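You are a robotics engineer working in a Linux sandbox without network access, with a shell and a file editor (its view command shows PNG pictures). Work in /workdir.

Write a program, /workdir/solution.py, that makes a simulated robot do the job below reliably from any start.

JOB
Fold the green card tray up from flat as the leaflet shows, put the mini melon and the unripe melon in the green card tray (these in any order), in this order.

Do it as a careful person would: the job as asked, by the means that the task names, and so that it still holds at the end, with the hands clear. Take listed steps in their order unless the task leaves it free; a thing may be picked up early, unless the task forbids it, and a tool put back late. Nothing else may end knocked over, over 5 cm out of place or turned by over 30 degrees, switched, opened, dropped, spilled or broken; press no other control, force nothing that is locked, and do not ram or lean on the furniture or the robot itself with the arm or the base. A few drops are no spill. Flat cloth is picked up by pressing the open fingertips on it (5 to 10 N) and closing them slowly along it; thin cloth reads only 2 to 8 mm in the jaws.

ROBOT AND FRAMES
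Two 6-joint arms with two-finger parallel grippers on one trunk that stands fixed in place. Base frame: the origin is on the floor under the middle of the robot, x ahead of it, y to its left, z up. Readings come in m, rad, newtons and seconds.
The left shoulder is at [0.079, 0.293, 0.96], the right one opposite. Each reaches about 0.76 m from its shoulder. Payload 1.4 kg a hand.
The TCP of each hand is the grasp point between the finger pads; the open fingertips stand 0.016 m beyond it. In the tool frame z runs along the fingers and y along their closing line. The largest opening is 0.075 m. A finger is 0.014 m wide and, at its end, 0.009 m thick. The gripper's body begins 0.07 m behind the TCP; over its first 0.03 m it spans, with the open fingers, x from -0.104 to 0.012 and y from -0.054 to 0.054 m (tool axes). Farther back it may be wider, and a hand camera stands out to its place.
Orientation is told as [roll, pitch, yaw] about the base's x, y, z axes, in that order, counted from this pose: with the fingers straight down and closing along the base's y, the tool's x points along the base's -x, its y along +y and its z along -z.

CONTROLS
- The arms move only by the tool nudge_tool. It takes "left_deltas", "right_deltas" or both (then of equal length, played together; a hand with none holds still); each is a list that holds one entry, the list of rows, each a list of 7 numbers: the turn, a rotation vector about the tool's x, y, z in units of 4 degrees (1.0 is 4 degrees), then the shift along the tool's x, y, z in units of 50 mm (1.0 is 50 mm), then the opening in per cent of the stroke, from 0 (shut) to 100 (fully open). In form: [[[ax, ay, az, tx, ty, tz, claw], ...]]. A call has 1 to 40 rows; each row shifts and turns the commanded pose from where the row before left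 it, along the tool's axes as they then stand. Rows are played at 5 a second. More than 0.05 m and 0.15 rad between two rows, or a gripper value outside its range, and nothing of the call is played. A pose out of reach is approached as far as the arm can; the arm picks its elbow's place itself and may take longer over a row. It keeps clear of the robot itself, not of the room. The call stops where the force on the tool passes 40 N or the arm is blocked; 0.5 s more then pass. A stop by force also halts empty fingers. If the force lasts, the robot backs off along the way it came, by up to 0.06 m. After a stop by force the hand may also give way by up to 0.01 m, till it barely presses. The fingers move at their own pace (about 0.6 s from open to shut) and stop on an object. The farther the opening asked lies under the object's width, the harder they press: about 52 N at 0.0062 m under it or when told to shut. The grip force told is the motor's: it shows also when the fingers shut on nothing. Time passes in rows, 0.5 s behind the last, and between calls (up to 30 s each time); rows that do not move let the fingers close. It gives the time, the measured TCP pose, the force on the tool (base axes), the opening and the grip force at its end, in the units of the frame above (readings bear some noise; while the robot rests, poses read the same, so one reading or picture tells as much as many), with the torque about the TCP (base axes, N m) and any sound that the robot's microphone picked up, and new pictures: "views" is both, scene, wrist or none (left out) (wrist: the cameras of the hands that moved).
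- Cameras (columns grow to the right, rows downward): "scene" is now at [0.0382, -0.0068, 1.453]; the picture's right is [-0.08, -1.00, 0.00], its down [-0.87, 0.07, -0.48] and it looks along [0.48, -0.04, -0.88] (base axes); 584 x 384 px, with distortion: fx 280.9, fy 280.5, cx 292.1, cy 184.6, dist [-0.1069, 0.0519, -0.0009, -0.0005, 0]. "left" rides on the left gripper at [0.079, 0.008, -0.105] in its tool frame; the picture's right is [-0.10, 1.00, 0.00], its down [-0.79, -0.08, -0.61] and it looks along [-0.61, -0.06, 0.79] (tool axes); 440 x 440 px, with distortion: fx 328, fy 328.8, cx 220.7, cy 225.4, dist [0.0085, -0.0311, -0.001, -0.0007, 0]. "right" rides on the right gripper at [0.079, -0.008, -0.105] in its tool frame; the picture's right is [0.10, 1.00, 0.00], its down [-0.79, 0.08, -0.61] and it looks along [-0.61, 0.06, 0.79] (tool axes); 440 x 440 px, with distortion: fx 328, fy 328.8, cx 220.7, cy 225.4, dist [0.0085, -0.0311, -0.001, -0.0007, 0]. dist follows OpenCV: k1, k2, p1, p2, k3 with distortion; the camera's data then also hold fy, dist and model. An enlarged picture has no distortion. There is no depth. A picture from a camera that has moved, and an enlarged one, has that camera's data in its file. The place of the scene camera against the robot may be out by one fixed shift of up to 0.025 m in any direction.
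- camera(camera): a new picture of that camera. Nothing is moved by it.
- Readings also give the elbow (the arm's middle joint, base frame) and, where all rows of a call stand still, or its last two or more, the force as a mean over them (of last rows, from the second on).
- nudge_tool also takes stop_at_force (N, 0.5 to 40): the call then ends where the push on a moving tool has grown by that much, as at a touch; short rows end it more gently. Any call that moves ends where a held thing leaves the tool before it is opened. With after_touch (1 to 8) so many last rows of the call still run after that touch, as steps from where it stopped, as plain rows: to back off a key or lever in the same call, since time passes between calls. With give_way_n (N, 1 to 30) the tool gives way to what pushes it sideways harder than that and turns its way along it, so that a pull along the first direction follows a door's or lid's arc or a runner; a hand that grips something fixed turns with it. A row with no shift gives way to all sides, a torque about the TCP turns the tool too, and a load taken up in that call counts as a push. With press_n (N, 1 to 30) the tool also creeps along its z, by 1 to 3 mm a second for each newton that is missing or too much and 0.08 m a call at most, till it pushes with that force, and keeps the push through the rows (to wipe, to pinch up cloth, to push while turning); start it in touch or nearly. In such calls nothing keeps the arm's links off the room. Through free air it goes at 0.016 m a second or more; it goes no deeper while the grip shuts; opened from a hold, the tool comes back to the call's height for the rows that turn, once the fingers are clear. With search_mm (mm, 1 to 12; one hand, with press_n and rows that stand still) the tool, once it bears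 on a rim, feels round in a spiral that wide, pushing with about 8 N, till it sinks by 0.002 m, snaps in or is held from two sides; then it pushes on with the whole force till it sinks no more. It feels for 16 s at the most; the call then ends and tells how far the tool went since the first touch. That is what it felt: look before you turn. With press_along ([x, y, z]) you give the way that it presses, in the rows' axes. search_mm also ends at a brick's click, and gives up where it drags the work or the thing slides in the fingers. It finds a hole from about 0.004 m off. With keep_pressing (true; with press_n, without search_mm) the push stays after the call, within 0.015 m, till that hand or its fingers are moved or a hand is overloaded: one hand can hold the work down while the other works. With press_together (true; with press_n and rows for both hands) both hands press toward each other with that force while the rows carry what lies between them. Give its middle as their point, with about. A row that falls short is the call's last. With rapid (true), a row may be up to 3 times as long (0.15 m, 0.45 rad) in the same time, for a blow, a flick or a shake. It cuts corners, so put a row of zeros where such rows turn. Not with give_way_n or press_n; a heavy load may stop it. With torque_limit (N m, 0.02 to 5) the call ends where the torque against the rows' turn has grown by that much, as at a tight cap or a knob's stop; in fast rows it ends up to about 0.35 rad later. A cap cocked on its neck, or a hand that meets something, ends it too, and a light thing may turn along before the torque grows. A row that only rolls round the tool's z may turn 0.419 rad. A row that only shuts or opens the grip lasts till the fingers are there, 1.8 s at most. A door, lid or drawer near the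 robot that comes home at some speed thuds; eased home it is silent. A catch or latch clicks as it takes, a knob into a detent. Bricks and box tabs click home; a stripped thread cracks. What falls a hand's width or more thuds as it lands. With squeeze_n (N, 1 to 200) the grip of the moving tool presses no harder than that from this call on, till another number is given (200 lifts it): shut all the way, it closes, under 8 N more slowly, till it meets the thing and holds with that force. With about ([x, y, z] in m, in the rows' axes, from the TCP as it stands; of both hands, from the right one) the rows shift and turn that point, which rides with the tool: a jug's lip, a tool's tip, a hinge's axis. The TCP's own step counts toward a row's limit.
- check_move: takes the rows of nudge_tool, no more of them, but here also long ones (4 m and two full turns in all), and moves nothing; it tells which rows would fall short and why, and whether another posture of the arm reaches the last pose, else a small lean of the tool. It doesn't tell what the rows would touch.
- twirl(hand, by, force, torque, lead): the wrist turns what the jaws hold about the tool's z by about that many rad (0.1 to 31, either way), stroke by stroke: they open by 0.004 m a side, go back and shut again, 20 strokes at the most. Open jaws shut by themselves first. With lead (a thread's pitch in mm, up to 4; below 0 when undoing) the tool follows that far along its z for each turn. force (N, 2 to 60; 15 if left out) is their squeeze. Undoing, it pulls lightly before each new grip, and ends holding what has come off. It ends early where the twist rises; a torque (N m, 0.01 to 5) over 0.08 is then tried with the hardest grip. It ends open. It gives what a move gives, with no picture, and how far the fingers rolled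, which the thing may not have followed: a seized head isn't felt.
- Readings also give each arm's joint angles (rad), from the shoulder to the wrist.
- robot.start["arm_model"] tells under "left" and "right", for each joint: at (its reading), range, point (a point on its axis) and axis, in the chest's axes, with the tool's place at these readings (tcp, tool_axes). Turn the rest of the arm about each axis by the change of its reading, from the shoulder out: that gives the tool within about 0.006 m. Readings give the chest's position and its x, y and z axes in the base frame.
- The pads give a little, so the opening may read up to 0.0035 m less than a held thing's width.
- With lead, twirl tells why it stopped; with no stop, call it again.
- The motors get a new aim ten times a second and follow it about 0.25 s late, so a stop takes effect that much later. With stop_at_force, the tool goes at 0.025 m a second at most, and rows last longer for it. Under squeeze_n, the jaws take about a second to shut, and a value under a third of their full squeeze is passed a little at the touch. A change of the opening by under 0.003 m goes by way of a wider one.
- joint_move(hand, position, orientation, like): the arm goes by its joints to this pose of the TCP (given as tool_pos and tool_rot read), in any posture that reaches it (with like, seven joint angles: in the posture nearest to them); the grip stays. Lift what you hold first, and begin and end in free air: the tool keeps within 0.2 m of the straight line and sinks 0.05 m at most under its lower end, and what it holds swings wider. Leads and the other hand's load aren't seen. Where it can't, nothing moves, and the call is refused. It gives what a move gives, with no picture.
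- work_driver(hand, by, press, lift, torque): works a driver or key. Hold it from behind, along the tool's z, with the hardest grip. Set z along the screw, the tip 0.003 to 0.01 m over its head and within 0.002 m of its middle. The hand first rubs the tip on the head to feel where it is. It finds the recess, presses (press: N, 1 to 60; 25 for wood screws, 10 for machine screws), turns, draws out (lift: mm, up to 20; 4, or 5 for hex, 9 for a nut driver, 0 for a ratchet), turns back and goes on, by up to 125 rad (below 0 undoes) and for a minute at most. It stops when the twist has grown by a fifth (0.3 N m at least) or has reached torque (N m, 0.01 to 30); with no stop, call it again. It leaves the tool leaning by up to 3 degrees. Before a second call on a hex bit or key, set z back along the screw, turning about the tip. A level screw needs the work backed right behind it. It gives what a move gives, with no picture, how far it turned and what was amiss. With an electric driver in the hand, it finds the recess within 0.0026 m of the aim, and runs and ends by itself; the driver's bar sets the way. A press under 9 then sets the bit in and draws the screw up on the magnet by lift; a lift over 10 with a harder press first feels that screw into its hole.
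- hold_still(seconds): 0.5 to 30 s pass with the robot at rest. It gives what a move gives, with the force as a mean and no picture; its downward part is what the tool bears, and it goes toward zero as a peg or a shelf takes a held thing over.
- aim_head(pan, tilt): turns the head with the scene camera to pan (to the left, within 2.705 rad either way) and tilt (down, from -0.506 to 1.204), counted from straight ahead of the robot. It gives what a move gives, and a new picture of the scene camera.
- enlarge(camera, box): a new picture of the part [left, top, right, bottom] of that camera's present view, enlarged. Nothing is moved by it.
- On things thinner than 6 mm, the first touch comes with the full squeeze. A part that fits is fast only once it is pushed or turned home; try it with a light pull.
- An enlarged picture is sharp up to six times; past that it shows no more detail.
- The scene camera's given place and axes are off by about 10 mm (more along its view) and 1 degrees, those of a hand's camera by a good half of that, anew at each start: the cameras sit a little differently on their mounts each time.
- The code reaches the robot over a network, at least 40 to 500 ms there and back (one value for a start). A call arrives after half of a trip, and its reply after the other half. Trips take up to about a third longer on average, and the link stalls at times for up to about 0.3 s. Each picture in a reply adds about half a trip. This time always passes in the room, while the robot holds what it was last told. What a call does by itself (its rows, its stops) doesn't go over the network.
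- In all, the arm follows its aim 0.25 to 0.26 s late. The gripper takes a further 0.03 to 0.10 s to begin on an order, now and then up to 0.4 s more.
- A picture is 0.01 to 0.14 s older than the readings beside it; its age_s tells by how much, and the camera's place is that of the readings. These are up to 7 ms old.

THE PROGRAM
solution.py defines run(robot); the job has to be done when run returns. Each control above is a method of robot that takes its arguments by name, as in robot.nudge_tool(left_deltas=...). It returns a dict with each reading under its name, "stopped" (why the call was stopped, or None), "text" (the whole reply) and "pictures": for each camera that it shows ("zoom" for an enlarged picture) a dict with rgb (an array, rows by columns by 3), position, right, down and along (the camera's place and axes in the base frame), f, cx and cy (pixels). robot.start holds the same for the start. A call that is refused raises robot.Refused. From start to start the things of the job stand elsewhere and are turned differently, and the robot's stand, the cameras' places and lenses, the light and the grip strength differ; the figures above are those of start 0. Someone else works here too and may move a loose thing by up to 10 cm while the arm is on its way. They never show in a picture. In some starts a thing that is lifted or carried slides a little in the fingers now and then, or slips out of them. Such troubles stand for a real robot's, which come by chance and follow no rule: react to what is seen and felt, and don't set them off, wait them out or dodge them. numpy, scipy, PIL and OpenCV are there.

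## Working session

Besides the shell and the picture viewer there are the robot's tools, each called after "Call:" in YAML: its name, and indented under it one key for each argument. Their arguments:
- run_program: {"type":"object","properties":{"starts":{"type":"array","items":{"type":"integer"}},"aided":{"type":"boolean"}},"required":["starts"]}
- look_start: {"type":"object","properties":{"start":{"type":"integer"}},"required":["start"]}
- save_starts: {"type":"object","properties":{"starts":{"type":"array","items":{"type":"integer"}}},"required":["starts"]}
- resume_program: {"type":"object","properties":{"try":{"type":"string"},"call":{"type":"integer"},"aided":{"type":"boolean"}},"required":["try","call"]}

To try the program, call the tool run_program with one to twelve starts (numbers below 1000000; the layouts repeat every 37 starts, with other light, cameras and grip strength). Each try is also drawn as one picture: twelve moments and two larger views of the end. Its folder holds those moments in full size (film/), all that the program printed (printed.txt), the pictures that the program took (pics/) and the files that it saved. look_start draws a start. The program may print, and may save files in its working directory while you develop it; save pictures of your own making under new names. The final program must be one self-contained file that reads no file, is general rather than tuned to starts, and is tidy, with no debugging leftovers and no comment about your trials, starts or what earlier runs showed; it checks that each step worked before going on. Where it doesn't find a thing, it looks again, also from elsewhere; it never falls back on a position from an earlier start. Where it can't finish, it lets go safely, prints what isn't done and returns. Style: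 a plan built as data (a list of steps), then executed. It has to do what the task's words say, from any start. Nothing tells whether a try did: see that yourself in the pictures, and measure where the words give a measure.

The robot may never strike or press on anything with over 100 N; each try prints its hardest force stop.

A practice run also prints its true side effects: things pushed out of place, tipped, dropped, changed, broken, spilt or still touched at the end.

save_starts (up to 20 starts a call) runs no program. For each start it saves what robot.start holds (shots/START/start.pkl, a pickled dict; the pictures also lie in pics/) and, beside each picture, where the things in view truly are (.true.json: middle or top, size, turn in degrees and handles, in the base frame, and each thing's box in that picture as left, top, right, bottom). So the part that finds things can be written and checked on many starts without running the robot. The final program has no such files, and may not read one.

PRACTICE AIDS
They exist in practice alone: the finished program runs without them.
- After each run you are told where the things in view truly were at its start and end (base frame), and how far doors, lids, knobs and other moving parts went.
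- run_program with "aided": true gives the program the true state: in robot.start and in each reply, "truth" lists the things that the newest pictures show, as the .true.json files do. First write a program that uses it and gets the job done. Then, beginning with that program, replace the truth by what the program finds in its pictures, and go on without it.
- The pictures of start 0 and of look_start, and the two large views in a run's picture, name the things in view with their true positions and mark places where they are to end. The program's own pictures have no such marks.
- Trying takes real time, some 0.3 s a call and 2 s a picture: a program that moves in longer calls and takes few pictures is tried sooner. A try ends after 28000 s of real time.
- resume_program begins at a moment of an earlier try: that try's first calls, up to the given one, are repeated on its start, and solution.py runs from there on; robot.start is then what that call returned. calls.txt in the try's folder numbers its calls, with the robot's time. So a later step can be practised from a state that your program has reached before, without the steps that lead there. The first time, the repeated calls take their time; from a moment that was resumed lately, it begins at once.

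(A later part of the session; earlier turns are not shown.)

```bash
cd /workdir; ls; wc -l src/*.py dev.py vlib.py mock.py
```

```text
__pycache__
all.py
body.py
cmap.py
col.py
crop.py
dev.py
e1.py
e2.py
e3.py
e4.py
e5.py
e6.py
e7.py
e8.py
geo.py
leaf.pkl
lib0.py
mk.sh
mock.py
mont.py
p.out
pics
runs
shots
solution.py
src
start0
t.py
t1.py
t2.py
t3.py
t4.py
tab.py
top.py
tr.sh
v
vlib.py
  208 src/a_arm.py
   81 src/b_tray.py
   93 src/c_rig.py
  330 src/d_plan.py
  298 src/e_see.py
  211 src/f_steps.py
   69 dev.py
   34 vlib.py
   46 mock.py
 1370 total
```

```bash
cd /workdir; cat src/a_arm.py src/b_tray.py
```

```text
"""Folds a roll-end card tray up from its flat blank and puts two melons into it."""
from dataclasses import dataclass, field, replace
from itertools import product

import cv2
import numpy as np
from scipy.optimize import least_squares
from scipy.spatial.transform import Rotation

# ------------------------------------------------------------------ geometry
# Vectors lie along an array's last axis, so most functions here take one item or many.

UP = np.array([0.0, 0.0, 1.0])
TOOL_DOWN = np.diag([-1.0, 1.0, -1.0])
TABLE = 0.740


class StepFailed(Exception):
    """A step could not be carried out."""


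def each(values):
    """Numbers, made ready to scale as many vectors."""
    return np.asarray(values)[..., None]


def dot(a, b):
    return (a * b).sum(-1)


def length(v):
    return np.linalg.norm(v, axis=-1)


def unit(v):
    return v / each(length(v))


def turn(vector):
    """Rotation matrix of a rotation vector."""
    return cv2.Rodrigues(np.asarray(vector, float))[0]


def turn_vector(matrix):
    return Rotation.from_matrix(matrix).as_rotvec()


def heading(angle):
    return np.stack([np.cos(angle), np.sin(angle), np.zeros_like(angle)], -1)


def axes(z, x):
    """Tool axes with the fingers along z and the camera's side as near to x as can be."""
    z = unit(z)
    x = unit(x - z * each(dot(x, z)))
    return np.stack([x, np.cross(z, x), z], -1)


# ------------------------------------------------------------------ the arms

ARMS = ("left", "right")
OTHER = {"left": "right", "right": "left"}
MIRROR = {"left": -1, "right": 1}
ARM_BASE = {"left": np.array([0.06, 0.3, 0.96]), "right": np.array([0.06, -0.3, 0.96])}
SHOULDER, UPPER_ARM, FOREARM, WRIST, ELBOW_BEND = 0.02, 0.264, 0.2523, 0.0741, 0.24
WRIST_TO_TCP = np.array([0.0441, 0.0, 0.1662])
JOINT_LOW = np.array([-2.583, -1.536, ELBOW_BEND + 0.1, -1.536, 0.035, -2.01])
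JOINT_HIGH = np.array([3.019, 2.059, 3.054, 1.536, 3.107, 2.01])
JOINT_STIFFNESS = np.array([200.0, 200.0, 200.0, 20.0, 20.0, 20.0])
FINGERTIP = np.array([0.0, 0.0, 0.016])
FINGER_WIDTH, FINGER_THICKNESS, FULL_OPENING = 0.014, 0.009, 0.075


@dataclass
class Pose:
    """Place and axes of a hand's TCP, and the opening of its jaws."""
    p: np.ndarray
    R: np.ndarray
    opening: float = 0.0

    def shifted(self, by):
        return Pose(self.p + by, self.R, self.opening)

    def opened(self, opening):
        return Pose(self.p, self.R, opening)

    @property
    def tip(self):
        return self.p + self.R @ FINGERTIP


def joints_for(arm, pose):
    """The six joint angles that give a pose; not numbers where it is too far."""
    wrist = pose.p - pose.R @ WRIST_TO_TCP - ARM_BASE[arm]
    swing = np.arctan2(wrist[..., 1], wrist[..., 0])
    out, z = heading(swing), pose.R[..., 2]
    yaw = np.arcsin(np.clip(dot(z, heading(swing + np.pi / 2)), -1, 1))
    pitch = np.arctan2(dot(z, out), z[..., 2]) % (2 * np.pi)
    ahead = dot(wrist, out) - SHOULDER - WRIST * np.sin(pitch)
    above = wrist[..., 2] - WRIST * np.cos(pitch)
    cosine = (ahead ** 2 + above ** 2 - UPPER_ARM ** 2 - FOREARM ** 2) / (2 * UPPER_ARM * FOREARM)
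    elbow = np.arccos(np.where(np.abs(cosine) <= 1, cosine, np.nan))
    shoulder = np.arctan2(ahead, above) - np.arctan2(FOREARM * np.sin(elbow), UPPER_ARM + FOREARM * cosine)
    unrolled = out * each(np.cos(pitch)) - UP * each(np.sin(pitch))
    roll = np.arctan2(-dot(unrolled, pose.R[..., 1]), dot(unrolled, pose.R[..., 0]))
    m = MIRROR[arm]
    return np.stack([m * swing, shoulder, elbow + ELBOW_BEND, pitch - shoulder - elbow - ELBOW_BEND,
                     np.pi / 2 - m * yaw, m * roll], -1)


def joint_room(q):
    """How far the nearest joint is from the end of its range."""
    return np.nan_to_num(np.minimum(q - JOINT_LOW, JOINT_HIGH - q).min(-1), nan=-1.0)


def chain(arm, q, opening=0.0):
    """The pose at these joint angles, with a point on each joint's axis and the axes."""
    m, q = MIRROR[arm], np.moveaxis(q, -1, 0)
    out, side = heading(m * q[0]), heading(m * q[0] + np.pi / 2)

    def link(angle):
        return out * each(np.sin(angle)) + UP * each(np.cos(angle))

    pitch, yaw, roll = q[1] + q[2] + q[3], each(m * (np.pi / 2 - q[4])), each(m * q[5])
    shoulder = ARM_BASE[arm] + SHOULDER * out
    elbow = shoulder + UPPER_ARM * link(q[1])
    wrist = elbow + FOREARM * link(q[1] + q[2] - ELBOW_BEND)
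    centre = wrist + WRIST * link(pitch)
    unrolled, z = link(pitch + np.pi / 2), link(pitch) * np.cos(yaw) + side * np.sin(yaw)
    R = axes(z, unrolled * np.cos(roll) + np.cross(z, unrolled) * np.sin(roll))
    return (Pose(centre + R @ WRIST_TO_TCP, R, opening),
            np.stack([shoulder - SHOULDER * out, shoulder, elbow, wrist, centre, centre]),
            np.stack([m * np.cross(out, side), side, side, side, m * unrolled, m * z]))


def pushing_joints(arm, pose, force):
    """The aim under which the soft joints hold this pose and push with the fingertips."""
    q = joints_for(arm, pose)
    _, points, directions = chain(arm, q)
    return q + np.moveaxis(dot(directions, np.cross(pose.tip - points, force)), 0, -1) / JOINT_STIFFNESS


def pushing(arm, pose, force):
    q = pushing_joints(arm, pose, force)
    return pose if np.isnan(q).any() else chain(arm, q, pose.opening)[0]


def raised(arm, q, height):
    """Joint angles on the way up till the fingertips are this high: straight up, else by the shoulder alone."""
    way, pose = [q], chain(arm, q)[0]
    while pose.tip[2] < height and len(way) < 12:
        q = joints_for(arm, pose.shifted(UP * 0.025))
        way.append(q if joint_room(q) > 0.05 else way[-1] - [0, 0.05, 0, 0, 0, 0])
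        pose = chain(arm, way[-1])[0]
    return way


def joint_way(corners):
    """Joint angles in small steps along straight lines between the corners."""
    way = [corners[0]]
    for a, b in zip(corners, corners[1:]):
        count = int(np.ceil(np.abs((b - a) / [0.08, 0.08, 0.1, 0.12, 0.12, 0.13]).max()))
        way += [a + (b - a) * (k + 1) / count for k in range(count)]
    return np.array(way)


def ball_row(start, end, radius, count):
    centres = np.linspace(start, end, count, axis=-2)
    return np.concatenate([centres, np.full_like(centres[..., :1], radius)], -1)


FINGER_BALLS = np.vstack([ball_row((0, 0.0045, 0.010), (0, 0.0045, -0.012), 0.007, 3),
                          ball_row((-0.008, 0.0085, -0.025), (-0.008, 0.0135, -0.06), 0.014, 3),
                          ball_row((-0.02, 0.0075, -0.018), (-0.09, 0.0135, -0.06), 0.012, 5)])
HAND_BALLS = np.vstack([FINGER_BALLS, FINGER_BALLS * [1, -1, 1, 1],
                        *(ball_row((-0.089, y, -0.085), (-0.003, y, -0.085), 0.017, 5) for y in (-0.039, 0, 0.039)),
                        ball_row((0.02, 0, -0.1), (0.06, 0, -0.105), 0.008, 4), [[0.083, 0, -0.11, 0.02]],
                        ball_row((-0.044, 0, -0.11), (-0.044, 0, -0.166), 0.036, 3)])
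FINGERS_END, HAND_END = 2 * len(FINGER_BALLS), len(HAND_BALLS)
BALL_SIDES = np.sign(HAND_BALLS[:, 1]) * (np.arange(HAND_END) < FINGERS_END)


def arm_balls(arm, q, opening):
    """Balls (x, y, z, radius) that fill the arm: first the fingers, then the hand's body and the links."""
    pose, (_, shoulder, elbow, wrist, centre, _), directions = chain(arm, q)
    local = HAND_BALLS[:, :3] + each(each(opening) * BALL_SIDES) * [0, 0.5, 0]
    hand = pose.p[..., None, :] + local @ np.swapaxes(pose.R, -1, -2)
    along = unit(wrist - elbow)
    knee = elbow + 0.06 * (along * np.sin(ELBOW_BEND) + np.cross(along, directions[1]) * np.cos(ELBOW_BEND))
    return np.concatenate([np.concatenate([hand, np.ones_like(hand[..., :1]) * HAND_BALLS[:, 3:]], -1),
                           ball_row(centre, centre - 0.045 * MIRROR[arm] * directions[4], 0.036, 2),
                           ball_row(centre, wrist, 0.04, 3), ball_row(wrist, knee, 0.036, 8),
                           ball_row(knee, elbow, 0.045, 2), ball_row(elbow, shoulder, 0.04, 7)], -2)


def gap_between(a, b):
    """The least gap between two sets of balls."""
    a, b = a.reshape(-1, 4), b.reshape(-1, 4)
    square = each(dot(a[:, :3], a[:, :3])) + dot(b[:, :3], b[:, :3]) - 2 * a[:, :3] @ b[:, :3].T
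    return (np.sqrt(np.maximum(square, 0)) - a[:, 3:] - b[:, 3]).min()


def touching(point, R, lead, thickness):
    """The pose in which a fingertip this thick reaches down to a point's height and, along lead, just up to it."""
    below, ahead = (each(np.abs(way @ R[..., :2]) @ [FINGER_WIDTH / 2, thickness / 2]) for way in (UP, lead))
    return Pose(point - R @ FINGERTIP + UP * below - lead * ahead, R, np.zeros(R.shape[:-2]))


# ------------------------------------------------------------------ the tray
# Tray axes: u along its length, v across, h up. A side is -1 or +1 along u (an end) or v (a long wall).

CARD = 0.003
SIDES = (-1, 1)
HALF_LENGTH, HALF_WIDTH, EAR_HINGE = 0.1233, 0.069, 0.120
WALL, OUTER, STRIP, INNER = 0.0634, 0.063, 0.0068, 0.0595
EAR_OUTLINE = np.array([(0, 0.0025), (0.062, 0.0025), (0.062, 0.047), (0.039, 0.059), (0, 0.0617)])
KEPT_SHARE = 0.6  # of the angle to which a crease is held for a while
CREASES = ([("wall", s) for s in SIDES] + [("ear", e, s) for e in SIDES for s in SIDES]
           + [(name, e) for name in ("outer", "inner") for e in SIDES])


def rectangle(depth, half_width):
    return np.array([(0, -half_width), (depth, -half_width), (depth, half_width), (0, half_width)])


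@dataclass
class Tray:
    """Place of the tray and the angle of each crease; "inner" is the sum of an end wall's two top creases."""
    x: float
    y: float
    yaw: float
    angles: dict = field(default_factory=lambda: dict.fromkeys(CREASES, 0.0))

    @classmethod
    def of(cls, numbers):
        return cls(*numbers[:3], dict(zip(CREASES, numbers[3:])))

    def numbers(self):
        return np.array([self.x, self.y, self.yaw, *(self.angles[crease] for crease in CREASES)])

    def way(self, u, v, h=0.0):
        c, s = np.cos(self.yaw), np.sin(self.yaw)
        return np.array([c * u - s * v, s * u + c * v, h])

    def at(self, u, v, h=0.0):
        return self.way(u, v, h) + [self.x, self.y, TABLE]

    def local(self, point):
        d = point - self.at(0, 0)
        return np.array([d @ self.way(1, 0), d @ self.way(0, 1), d[2]])

    def folded(self, changes):
        return Tray(self.x, self.y, self.yaw, {**self.angles, **changes})

    def toward(self, goal, share):
        here = np.array([self.x, self.y, self.yaw])
        return Tray(*here + share * (np.array([goal.x, goal.y, goal.yaw]) - here), self.angles)

    def panels(self):
        """For each panel: a point on its hinge, the way away from the hinge, the way along it, and its outline."""
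        found = {"floor": (self.at(-HALF_LENGTH, 0, CARD / 2), self.way(1, 0), self.way(0, 1),
                           rectangle(2 * HALF_LENGTH, HALF_WIDTH))}
        for s in SIDES:
            angle = self.angles["wall", s]
            rising, inward = self.way(0, s * np.cos(angle), np.sin(angle)), self.way(0, -s * np.sin(angle), np.cos(angle))
            hinge = self.at(0, s * HALF_WIDTH, CARD / 2)
            found["wall", s] = hinge, rising, self.way(1, 0), rectangle(WALL, EAR_HINGE)
            for e in SIDES:
                angle = self.angles["ear", e, s]
                found["ear", e, s] = (hinge + self.way(e * EAR_HINGE, 0),
                                      self.way(e, 0) * np.cos(angle) + inward * np.sin(angle), rising, EAR_OUTLINE)
        for e in SIDES:
            hinge, angle = self.at(e * HALF_LENGTH, 0, CARD / 2), self.angles["outer", e]
            for name, depth, half in (("outer", OUTER, 0.0705), ("strip", STRIP, 0.0645), ("inner", INNER, 0.0645)):
                rising = self.way(e * np.cos(angle), 0, np.sin(angle))
                found[name, e] = hinge, rising, self.way(0, 1), rectangle(depth, half)
                hinge, angle = hinge + depth * rising, angle + self.angles["inner", e] / 2
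        return found

    def room_for(self, balls, ignoring=()):
        """Each ball's gap to the nearest panel that is not ignored."""
        gaps = []
        for name, (hinge, rising, along, outline) in self.panels().items():
            if name not in ignoring:
                local = (balls[..., :3] - hinge) @ np.column_stack([rising, along, np.cross(rising, along)])
                gaps.append(length(local - np.clip(local, [*outline.min(0), 0], [*outline.max(0), 0])))
        return np.min(gaps, 0) - balls[..., 3] - CARD / 2
```

```bash
cd /workdir; cat src/c_rig.py
```

```text
# ------------------------------------------------------------------ the robot

ROW_SHIFT, ROW_TURN, ROWS_A_CALL = 0.045, 0.135, 40


def numbers(values):
    return [float(value) for value in values]


class Rig:
    """The robot, its newest readings, and the pose that each hand was last told."""

    def __init__(self, robot):
        self.robot, self.reply, self.heard = robot, robot.start, ""
        self.told = {arm: self.pose(arm) for arm in ARMS}
        self.unsure = set(ARMS)

    def pose(self, arm):
        R = Rotation.from_euler("xyz", self.reply[arm + "_tool_rot"]).as_matrix() @ TOOL_DOWN
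        return Pose(np.array(self.reply[arm + "_tool_pos"]), R, self.reply[arm + "_gripper_width"])

    def joints(self, arm):
        return np.delete(self.reply[arm + "_joint angles"], 2)

    def balls(self, arm):
        return arm_balls(arm, self.joints(arm), self.pose(arm).opening)

    def call(self, control, **arguments):
        self.reply = {**self.reply, "stopped": None, **getattr(self.robot, control)(**arguments)}
        self.heard += self.reply["text"]
        return self.reply

    def play(self, arm, goals, step=ROW_SHIFT, **options):
        """Takes a hand through the poses in straight lines, and tells whether it was stopped."""
        poses = [self.told[arm]]
        for goal in goals:
            start = poses[-1]
            shift, spin = goal.p - start.p, turn_vector(start.R.T @ goal.R)
            count = int(np.ceil(max(np.linalg.norm(shift) / step, np.linalg.norm(spin) / ROW_TURN, 1)))
            poses += [Pose(start.p + t * shift, start.R @ turn(t * spin), start.opening + t * (goal.opening - start.opening))
                      for t in np.arange(1, count + 1) / count]
        rows = [numbers([*turn_vector(a.R.T @ b.R) / np.radians(4), *a.R.T @ (b.p - a.p) / 0.05,
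                         np.clip(100 * b.opening / FULL_OPENING, 0, 100)]) for a, b in zip(poses, poses[1:])]
        for first in range(0, len(rows), ROWS_A_CALL):
            if self.call("nudge_tool", **{arm + "_deltas": [rows[first:first + ROWS_A_CALL]]}, **options)["stopped"]:
                self.told[arm] = self.pose(arm).opened(poses[min(first + ROWS_A_CALL, len(rows))].opening)
                self.unsure.add(arm)
                return True
        self.told[arm] = poses[-1]
        return False

    def move(self, arm, goals, step=ROW_SHIFT, **options):
        """The same, for a way on which nothing should stop the hand."""
        if self.play(arm, goals, step, **options):
            raise StepFailed(f"the {arm} hand was stopped: {self.reply['stopped']}")

    def astray(self, arm):
        """Whether a hand in free air is off its aim, as after rows that the robot left out."""
        pose, told = self.pose(arm), self.told[arm]
        return length(pose.p - told.p) > 0.008 or length(turn_vector(pose.R.T @ told.R)) > 0.05

    def resettle(self, arm):
        """After a stop or a press the robot's own aim for the hand is not known; this sets it anew, in free air."""
        if arm in self.unsure or self.astray(arm):
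            pose = self.pose(arm).opened(self.told[arm].opening)
            self.call("joint_move", hand=arm, position=numbers(pose.p), like=self.reply[arm + "_joint angles"],
                      orientation=numbers(Rotation.from_matrix(pose.R @ TOOL_DOWN).as_euler("xyz")))
            self.told[arm] = pose
            self.unsure.discard(arm)

    def touch_down(self, arm, pose):
        """Lowers a hand toward a pose and on, till it no longer follows; gives the height of the touch, if any.

        The force reading is too rough for a light touch, the position reading is not.
        """
        self.move(arm, [pose.shifted(UP * 0.004)], step=0.01)
        for depth in (0.004, 0.009, 0.014):
            told, height = self.told[arm].p[2], self.pose(arm).p[2]
            self.move(arm, [pose.shifted(-UP * depth)], step=0.005)
            if height - self.pose(arm).p[2] < 0.6 * (told - self.told[arm].p[2]):
                return self.pose(arm).p[2] + 0.25 * (self.pose(arm).p[2] - self.told[arm].p[2] - 0.0015)
        return None

    def bear_down(self, arm, force):
        """A hand that touches presses straight down, and keeps on pressing till it is moved."""
        self.play(arm, [self.told[arm]] * 8, press_n=force, keep_pressing=True, press_along=numbers(-self.told[arm].R[2]))
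        self.told[arm] = self.pose(arm).opened(self.told[arm].opening)
        self.unsure.add(arm)

    def wait(self, seconds):
        self.call("hold_still", seconds=seconds)
```

```bash
cd /workdir; cat src/d_plan.py
```

```text
# ------------------------------------------------------------------ strokes, and postures for them

DEPTH = 0.015  # how far a fingertip reaches past the edge of the card that it pushes
ARM_GAP = 0.04  # by the balls; any nearer and the robot holds its arms apart
SHOULDER_PLATE = np.array([[-0.2, -0.45, 0.84], [0.165, 0.45, 0.895]])
MELON_LONG, MELON_WIDE = 0.0395, 0.027  # half axes
LEADING_ROLLS = [(90, 0), (120, 0.1), (150, 0.1), (180, 0), (210, 0.1), (240, 0.1), (270, 0)]


@dataclass
class Waypoint:
    """Where the shut fingertips meet the card, the way they lead, and their push on it."""
    point: np.ndarray
    lead: np.ndarray = field(default_factory=lambda: np.zeros(3))
    force: np.ndarray = field(default_factory=lambda: np.zeros(3))

    def pose(self, R):
        return touching(self.point, R, self.lead, 2 * FINGER_THICKNESS)


@dataclass
class Pinch(Waypoint):
    """The same for one finger, while the other stands so far outward, to back a wall from outside."""
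    outward: np.ndarray = None
    span: float = 0.0
    level: bool = False

    def pose(self, R):
        finger = touching(self.point, R, self.lead, FINGER_THICKNESS)
        across = R[..., 1] * each(np.sign(R[..., 1] @ self.outward))
        pad = finger.tip + across * FINGER_THICKNESS / 2
        corner = FINGER_WIDTH / 2 * np.abs(R[..., 0] @ self.outward) + DEPTH * np.maximum(R[..., 2] @ self.outward, 0)
        opening = np.clip((self.span + corner - (pad - self.point) @ self.outward) / (across @ self.outward), 0, FULL_OPENING)
        apart = across * each(FINGER_THICKNESS + opening)
        return Pose(finger.p + apart / 2 - UP * each(np.maximum(apart[..., 2] - 0.003, 0)) * self.level, R, opening)


@dataclass
class Grip(Waypoint):
    """The fingertips on both sides of a thing, which has turned by spin since the stroke began."""
    spin: float = 0.0
    opening: float = 0.0

    def pose(self, R):
        R = turn(UP * self.spin) @ R
        return Pose(self.point - R @ FINGERTIP, R, np.full(R.shape[:-2], self.opening))


@dataclass
class Stroke:
    """One push on a panel, and the ways to set the hand for it, each a list of (choice, cost).

    Shifts move the whole path; leans tilt the top of the hand outward and sideways; rolls turn its camera
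    side from outward, in degrees. The hand keeps clear of the trays, but for the panels that it touches.
    """
    path: list
    outward: np.ndarray
    shifts: list
    back_leans: list
    side_leans: list
    rolls: list
    trays: list
    touches: tuple = ()
    margin: float = 0.002

    def options(self):
        choices = list(product(self.shifts, self.back_leans, self.side_leans, self.rolls))
        shift, back, side, roll = (np.array([choice[k][0] for choice in choices]) for k in range(4))
        along, roll = np.cross(UP, self.outward), each(np.radians(roll))
        return (axes(-UP - each(back) * self.outward - each(side) * along, self.outward * np.cos(roll) + along * np.sin(roll)),
                shift, np.array([sum(cost for _, cost in choice) for choice in choices], float))


@dataclass
class Posture:
    """A stroke's path with the tool's axes chosen."""
    R: np.ndarray
    path: list

    def pose(self, index):
        return self.path[index].pose(self.R)


def both_ways(*choices):
    return sorted({(s * value, cost) for value, cost in choices for s in SIDES})


def along_hinge(outward, *choices):
    return [(np.cross(UP, outward) * place, cost) for place, cost in both_ways(*choices)]


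def hold_down(tray, spots, toward, trays):
    """The holding hand presses on the floor, best pointing a little toward the other hand's push."""
    return Stroke([Waypoint(tray.at(0, 0, CARD))], -toward, [(tray.way(u, v), 0) for u, v in spots],
                  [(0.22, 0), (0.1, 0.5), (-0.05, 1.2)], both_ways((0, 0), (0.15, 0.3)),
                  [(roll, 0) for roll in range(0, 360, 30)], trays, margin=0.016)


def floor_drag(tray, goal):
    """The fingertips on the floor slide the flat tray; the soft wrist trails by some way, and cannot turn it."""
    way = goal.at(0, 0) - tray.at(0, 0)
    path = [Waypoint(tray.at(0, 0, CARD) + t * (way + 0.02 * unit(way))) for t in np.linspace(0, 1, 5)]
    leans = both_ways((0, 0), (0.14, 0.2), (0.27, 0.6))
    return Stroke(path, unit(way), [(tray.way(u, 0), abs(u) * 4) for u in (-0.08, -0.04, 0, 0.04, 0.08)], leans, leans,
                  [(roll, 0) for roll in range(0, 360, 45)], [])


def wall_carry(tray, goal, side):
    """The jaws on a standing wall slide and turn the tray; they lean inward, which leaves the crease as it is."""
    path = [Grip(tray.toward(goal, t).at(0, side * HALF_WIDTH, WALL - 0.022), spin=t * (goal.yaw - tray.yaw), opening=0.04)
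            for t in np.linspace(0, 1, 9)]
    return Stroke(path, tray.way(0, side), [(np.zeros(3), 0)], [(-0.08, 0), (-0.16, 0.4)], both_ways((0, 0), (0.2, 0.1), (0.4, 0.4)),
                  [(90, 0), (270, 0)], [])


def edge_lift(tray, crease):
    """The first lift of a flat panel. The fingertips press level on its cut edge, about as hard as would
    buckle it, so that little friction is needed to carry the edge up."""
    kind, side = crease
    if kind == "wall":
        outward, hinge, reach, presses, top = tray.way(0, side), tray.at(0, side * HALF_WIDTH), WALL, [12, 12.5, 12, 9], 50
        shifts, touches = along_hinge(outward, (0, 0), (0.025, 0), (0.05, 0), (0.08, 0)), (crease,)
    else:
        outward, hinge, reach, presses, top = tray.way(side, 0), tray.at(side * HALF_LENGTH, 0), OUTER + STRIP + INNER, [9, 5, 4, 4], 40
        shifts, touches = along_hinge(outward, (0, 0)), (("inner", side), ("outer", side))
    path = [Waypoint(hinge + reach * outward * np.cos(a) + UP * (reach * np.sin(a) - np.interp(a, [0.3, 1.0], [0, 0.008])), -outward,
                     UP * np.interp(a, [0, 0.15], [0, 1.5]) - outward * np.interp(a, [0, 0.35, 0.6, 1.0], presses))
            for a in np.radians(np.linspace(0, top, 13))]
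    return Stroke(path, outward, shifts, [(-0.1, 0), (-0.2, 0.8)], both_ways((0, 0), (0.13, 0.2), (0.26, 0.6)),
                  [(90, 0), (270, 0)], [tray], touches)


def wall_fold(tray, side):
    """A long wall is pushed up and on over, nearly onto the floor."""
    outward, hinge, first, path = tray.way(0, side), tray.at(0, side * HALF_WIDTH), tray.angles["wall", side], []
    for a in np.linspace(first, np.radians(158), 22):
        if a < np.pi / 2:
            out, height = WALL * np.cos(a) + CARD / 2 * np.sin(a), max(0.0, WALL * np.sin(a) - 0.014)
        else:
            radius = WALL - 0.0155
            out, height = radius * np.cos(a) + CARD / 2 * np.sin(a), radius * np.sin(a) + CARD / 2 * (1 - np.cos(a))
        edgewise, across = np.interp(a, [0.6, 1.2], [7, 0]), np.interp(a - first, [0, 0.3], [0, 7])
        force = UP * (across * np.cos(a) - edgewise * np.sin(a)) - outward * (edgewise * np.cos(a) + across * np.sin(a))
        path.append(Waypoint(hinge + outward * out + UP * height, -outward, force))
    return Stroke(path, outward, along_hinge(outward, (0, 0), (0.035, 0), (0.07, 0), (0.1, 0.2)),
                  [(0.08, 0), (-0.05, 0.4), (-0.18, 1.2)], both_ways((0, 0), (0.2, 0.1), (0.4, 0.5)), LEADING_ROLLS,
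                  [tray, tray.folded({("wall", side): np.pi / 2})], (("wall", side), ("ear", -1, side), ("ear", 1, side)))


EAR_PINCH = True
EAR_BIAS = 0.003


def ear_turn(tray, end, side):
    """One finger takes an ear round its hinge, nearly onto the long wall; the other keeps that wall upright.

    It begins low and far from the hinge, or the wall would tip inward and dig the ear into the flap.
    """
    crease, wall, outward, path = ("ear", end, side), ("wall", side), tray.way(0, side), []
    first = tray.angles[crease]
    for a in np.linspace(first, np.radians(152 if EAR_PINCH else 168), 22):
        backed, radius, height = (np.interp(np.degrees(a), *table) for table in
                                  [([112, 138], [0, 1]), ([20, 90], [0.05, 0.04]), ([20, 90], [0.032, 0.047])])
        backed *= EAR_PINCH
        hinge, away, rising, _ = tray.folded({crease: a, wall: tray.angles[wall] + backed * (np.pi / 2 - tray.angles[wall])}).panels()[crease]
        lead = unit(np.cross(UP, away) * -end * side)
        point = hinge + away * radius + rising * height - lead * CARD / 2
        span = (hinge + rising * WALL - point) @ outward + CARD / 2 + (1 - backed) * 0.018
        force = lead * np.interp(a - first, [0, 0.4], [0, 3]) * (1 - backed)
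        path.append(Pinch(point - outward * backed * EAR_BIAS, lead, force, outward, span, True) if EAR_PINCH else Waypoint(point, lead, force))
    rolls = [(180 + twist, abs(twist) / 40) for twist in (-30, -15, 0, 15, 30)]
    return Stroke(path, tray.way(end, 0), [(np.zeros(3), 0)], both_ways((0, 0), (0.17, 0.1), (0.34, 0.4)),
                  both_ways((0, 0), (0.17, 0.3), (0.34, 1.0)), rolls, [tray], (crease, wall))


def wall_nudge(tray, side):
    """A long wall that has sagged is pushed upright, till its ears touch the floor."""
    outward, hinge = tray.way(0, side), tray.at(0, side * HALF_WIDTH, CARD / 2)
    path = [Waypoint(hinge + (WALL - DEPTH) * UP * np.sin(a) + outward * (WALL * np.cos(a) + CARD / 2), -outward, -outward * push)
            for a, push in np.linspace((tray.angles["wall", side], 0), (np.radians(95), 3), 5)]
    return Stroke(path, outward, along_hinge(outward, (0.03, 0), (0.065, 0), (0.1, 0)), both_ways((0, 0), (0.17, 0.1), (0.34, 0.4)),
                  both_ways((0, 0), (0.2, 0.1), (0.4, 0.5)), LEADING_ROLLS, [tray], (("wall", side), ("ear", -1, side), ("ear", 1, side)))


def flap_raise(tray, end):
    """An end flap is pushed up by its free edge until the outer wall stands against the ears."""
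    outward, hinge, path = tray.way(end, 0), tray.at(end * HALF_LENGTH, 0), []
    first = np.array([tray.angles["outer", end], tray.angles["inner", end]])
    last = np.array([np.radians(92), max(first[1], np.radians(35))])
    for t in np.linspace(0, 1, 20):
        outer, inner = first + t * (last - first)
        start, rising, _, _ = tray.folded({("outer", end): outer, ("inner", end): inner}).panels()["inner", end]
        edge = start + INNER * rising
        out, height = (edge - hinge) @ outward, edge[2] - TABLE - 0.017
        if rising @ outward < 0:
            out -= 0.017 * (rising @ outward) / rising[2]
        path.append(Waypoint(hinge + outward * (out + CARD / 2) + UP * max(height, 0.0), -outward,
                             outward * -np.interp(t, [0, 0.15, 0.6], [2, 4.5, 2.5])))
    return Stroke(path, outward, [(np.zeros(3), 0)], [(0.08, 0), (-0.05, 0.4), (-0.18, 1.2)],
                  both_ways((0, 0), (0.2, 0.1), (0.4, 0.5)), LEADING_ROLLS,
                  [tray, tray.folded({("outer", end): last[0], ("inner", end): last[1]})],
                  (("outer", end), ("strip", end), ("inner", end)))


def flap_roll(tray, end):
    """With open jaws: one finger rolls the inner wall over the ears and down, the other backs the outer wall."""
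    outward, hinge, path = tray.way(end, 0), tray.at(end * HALF_LENGTH, 0), []
    first = tray.angles["outer", end], tray.angles["inner", end]
    standing = np.radians(92), max(first[1], np.radians(35))
    for outer, inner in np.vstack([np.linspace(first, standing, 8, endpoint=False), np.linspace(standing, (np.pi / 2, np.pi), 24)]):
        start, rising, _, _ = tray.folded({("outer", end): outer, ("inner", end): inner}).panels()["inner", end]
        slope = outer + inner
        face = outward * np.sin(slope) - UP * np.cos(slope)
        point = start + rising * INNER + face * CARD / 2 - (UP if slope < np.pi / 2 else rising) * 0.016
        if slope > np.pi:
            point = point - (rising + outward) * FINGER_THICKNESS
        span = (hinge - point) @ outward + CARD / 2 + np.interp(slope, np.radians([120, 192, 215]), [0.1, 0.04, 0])
        path.append(Pinch(point, -outward, -face * np.interp(slope, [sum(first), 2.0, 3.3, 3.8], [0, 3, 5, 0]), outward, span))
    return Stroke(path, outward, [(np.zeros(3), 0)], [(0, 0), (-0.1, 0.6), (0.1, 0.6)], both_ways((0, 0), (0.17, 0.1), (0.34, 0.5)),
                  [(90, 0), (270, 0)], [tray.folded({("outer", end): np.pi / 2, ("inner", end): np.pi})],
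                  (("outer", end), ("strip", end), ("inner", end), ("ear", end, -1), ("ear", end, 1)))


@dataclass
class Leaflet:
    """The leaflet, leaning back from the middle of its foot."""
    foot: np.ndarray
    back: np.ndarray

    def room_for(self, balls):
        d = balls[..., :3] - self.foot
        behind, beside, height = d @ self.back, np.abs(d @ np.cross(UP, self.back)) - 0.21, d[..., 2]
        before = np.maximum.reduce([height * 0.588 - behind * 0.809, height - 0.265, behind - 0.2, -behind])
        return np.where(np.minimum(before, beside) > 0, np.hypot(before, beside), np.maximum(before, beside)) - balls[..., 3]


@dataclass
class Melon:
    """A melon's middle, and the direction of its long axis."""
    centre: np.ndarray
    yaw: float

    def room_for(self, balls):
        d, axis = balls[..., :3] - self.centre, heading(self.yaw)
        along = np.clip(d @ axis, MELON_WIDE - MELON_LONG, MELON_LONG - MELON_WIDE)
        return length(d - each(along) * axis) - MELON_WIDE - balls[..., 3]


def room_in_scene(balls, obstacles):
    """The least gap of an arm to the table, the robot's shoulder plate and the things that stand about."""
    body, hand = balls[..., FINGERS_END:, :], balls[..., :HAND_END + 5, :]
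    plate = length(hand[..., :3] - np.clip(hand[..., :3], *SHOULDER_PLATE)) - hand[..., 3] - 0.015
    gaps = [body[..., 2] - body[..., 3] - TABLE, plate, *(thing.room_for(balls) for thing in obstacles)]
    return np.min([gap.min(-1) for gap in gaps], 0)


class Postures:
    """All the ways in which an arm can do a stroke, the cheapest first; tight spots add to the cost."""

    def __init__(self, arm, stroke, obstacles):
        R, shift, cost = stroke.options()
        self.path = stroke.path
        self.keys = [self.path[i] for i in np.unique(np.linspace(0, len(self.path) - 1, 5).round().astype(int))]
        poses = [key.pose(R).shifted(shift) for key in self.keys]
        q = np.stack([joints_for(arm, pose) for pose in poses], 1)
        aims = np.stack([pushing_joints(arm, pose, key.force) for pose, key in zip(poses, self.keys)], 1)
        above = np.stack([joints_for(arm, poses[i].shifted(UP * 0.04 - self.keys[i].lead * 0.015)) for i in (0, -1)], 1)
        room = joint_room(np.hstack([q, aims, above])).min(1)
        openings = np.stack([pose.opening for pose in poses], 1)
        R, shift, cost, q, aims, openings, room = (values[room > 0.03] for values in (R, shift, cost, q, aims, openings, room))
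        balls = arm_balls(arm, q, openings)
        clear = room_in_scene(balls, obstacles).min(1)
        card = np.ones(len(cost))
        for tray in stroke.trays:
            card = np.minimum(card, tray.room_for(balls[..., :HAND_END, :], ("floor", *stroke.touches)).min((1, 2)))
        cost += 4 * np.maximum(0.25 - room, 0) + 50 * np.maximum(0.03 - clear, 0) + 100 * np.maximum(stroke.margin - card, 0)
        order = [i for i in np.argsort(cost) if clear[i] > 0.008 and card[i] > stroke.margin - 0.006]
        self.R, self.shift, self.cost = R[order], shift[order], cost[order]
        self.balls = arm_balls(arm, aims[order], openings[order])
        centres, radii = self.balls[..., :3], self.balls[..., 3:]
        self.terms = np.concatenate([self.balls, each(dot(centres, centres)) - radii ** 2, radii ** 0], -1).astype(np.float32)

    def __len__(self):
        return len(self.cost)

    def __getitem__(self, i):
        return Posture(self.R[i], [replace(way, point=way.point + self.shift[i]) for way in self.path])

    def nearer_than(self, gap, balls, chosen):
        """Which of the chosen postures come nearer than this to the balls; (distance^2 - radii^2) as one product."""
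        centres, radii = balls[:, :3], balls[:, 3:] + gap
        terms = np.hstack([-2 * centres, -2 * radii, radii ** 0, each(dot(centres, centres)) - radii ** 2]).astype(np.float32)
        near = terms @ self.terms[chosen].reshape(-1, 6).T
        return near.min(0).reshape(-1, len(self.keys) * len(balls)).min(1) < 0

    def best_beside(self, spot, balls, gap=ARM_GAP, limit=np.inf):
        """(cost, index) of the best posture beside an arm that holds the tray at a spot; twisting it costs."""
        twist = np.max([np.abs(np.cross(key.point + self.shift - spot, key.force)[:, 2]) for key in self.keys], 0)
        cost = self.cost + 3 * twist ** 2
        chosen = np.flatnonzero(cost < limit)
        chosen = chosen[~self.nearer_than(gap, balls, chosen)]
        cost = cost[chosen] + 0.4 * self.nearer_than(gap + 0.014, balls, chosen)
        return (cost.min(), chosen[cost.argmin()]) if len(chosen) else (np.inf, None)


def plan_hold(holding, strokes, obstacles):
    """The working arm, and the other arm's hold under which it does all the strokes best: (cost, arm, hold)."""
    best = np.inf, None, None
    for arm in ARMS:
        options = [Postures(arm, stroke, obstacles) for stroke in strokes]
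        if all(options):
            holds = Postures(OTHER[arm], holding, obstacles)
            for i, cost in enumerate(holds.cost):
                cost += sum(postures.cost[0] for postures in options)
                for postures in options[::-1]:
                    if cost < best[0]:
                        cost -= postures.cost[0]
                        cost += postures.best_beside(holds.path[0].point + holds.shift[i], holds.balls[i, 0], limit=best[0] - cost)[0]
                if cost < best[0]:
                    best = cost, arm, holds[i]
    return best


def wall_hold(tray, side, trays):
    spots = [(u, -v * side) for u in (-0.085, -0.045, 0.0, 0.045, 0.085) for v in (0.0, 0.025)]
    return hold_down(tray, spots, tray.way(0, side), trays)


def end_hold(tray, end, trays):
    return hold_down(tray, [(-end * u, 0) for u in (0, 0.04, 0.08)], tray.way(end, 0), trays)
```

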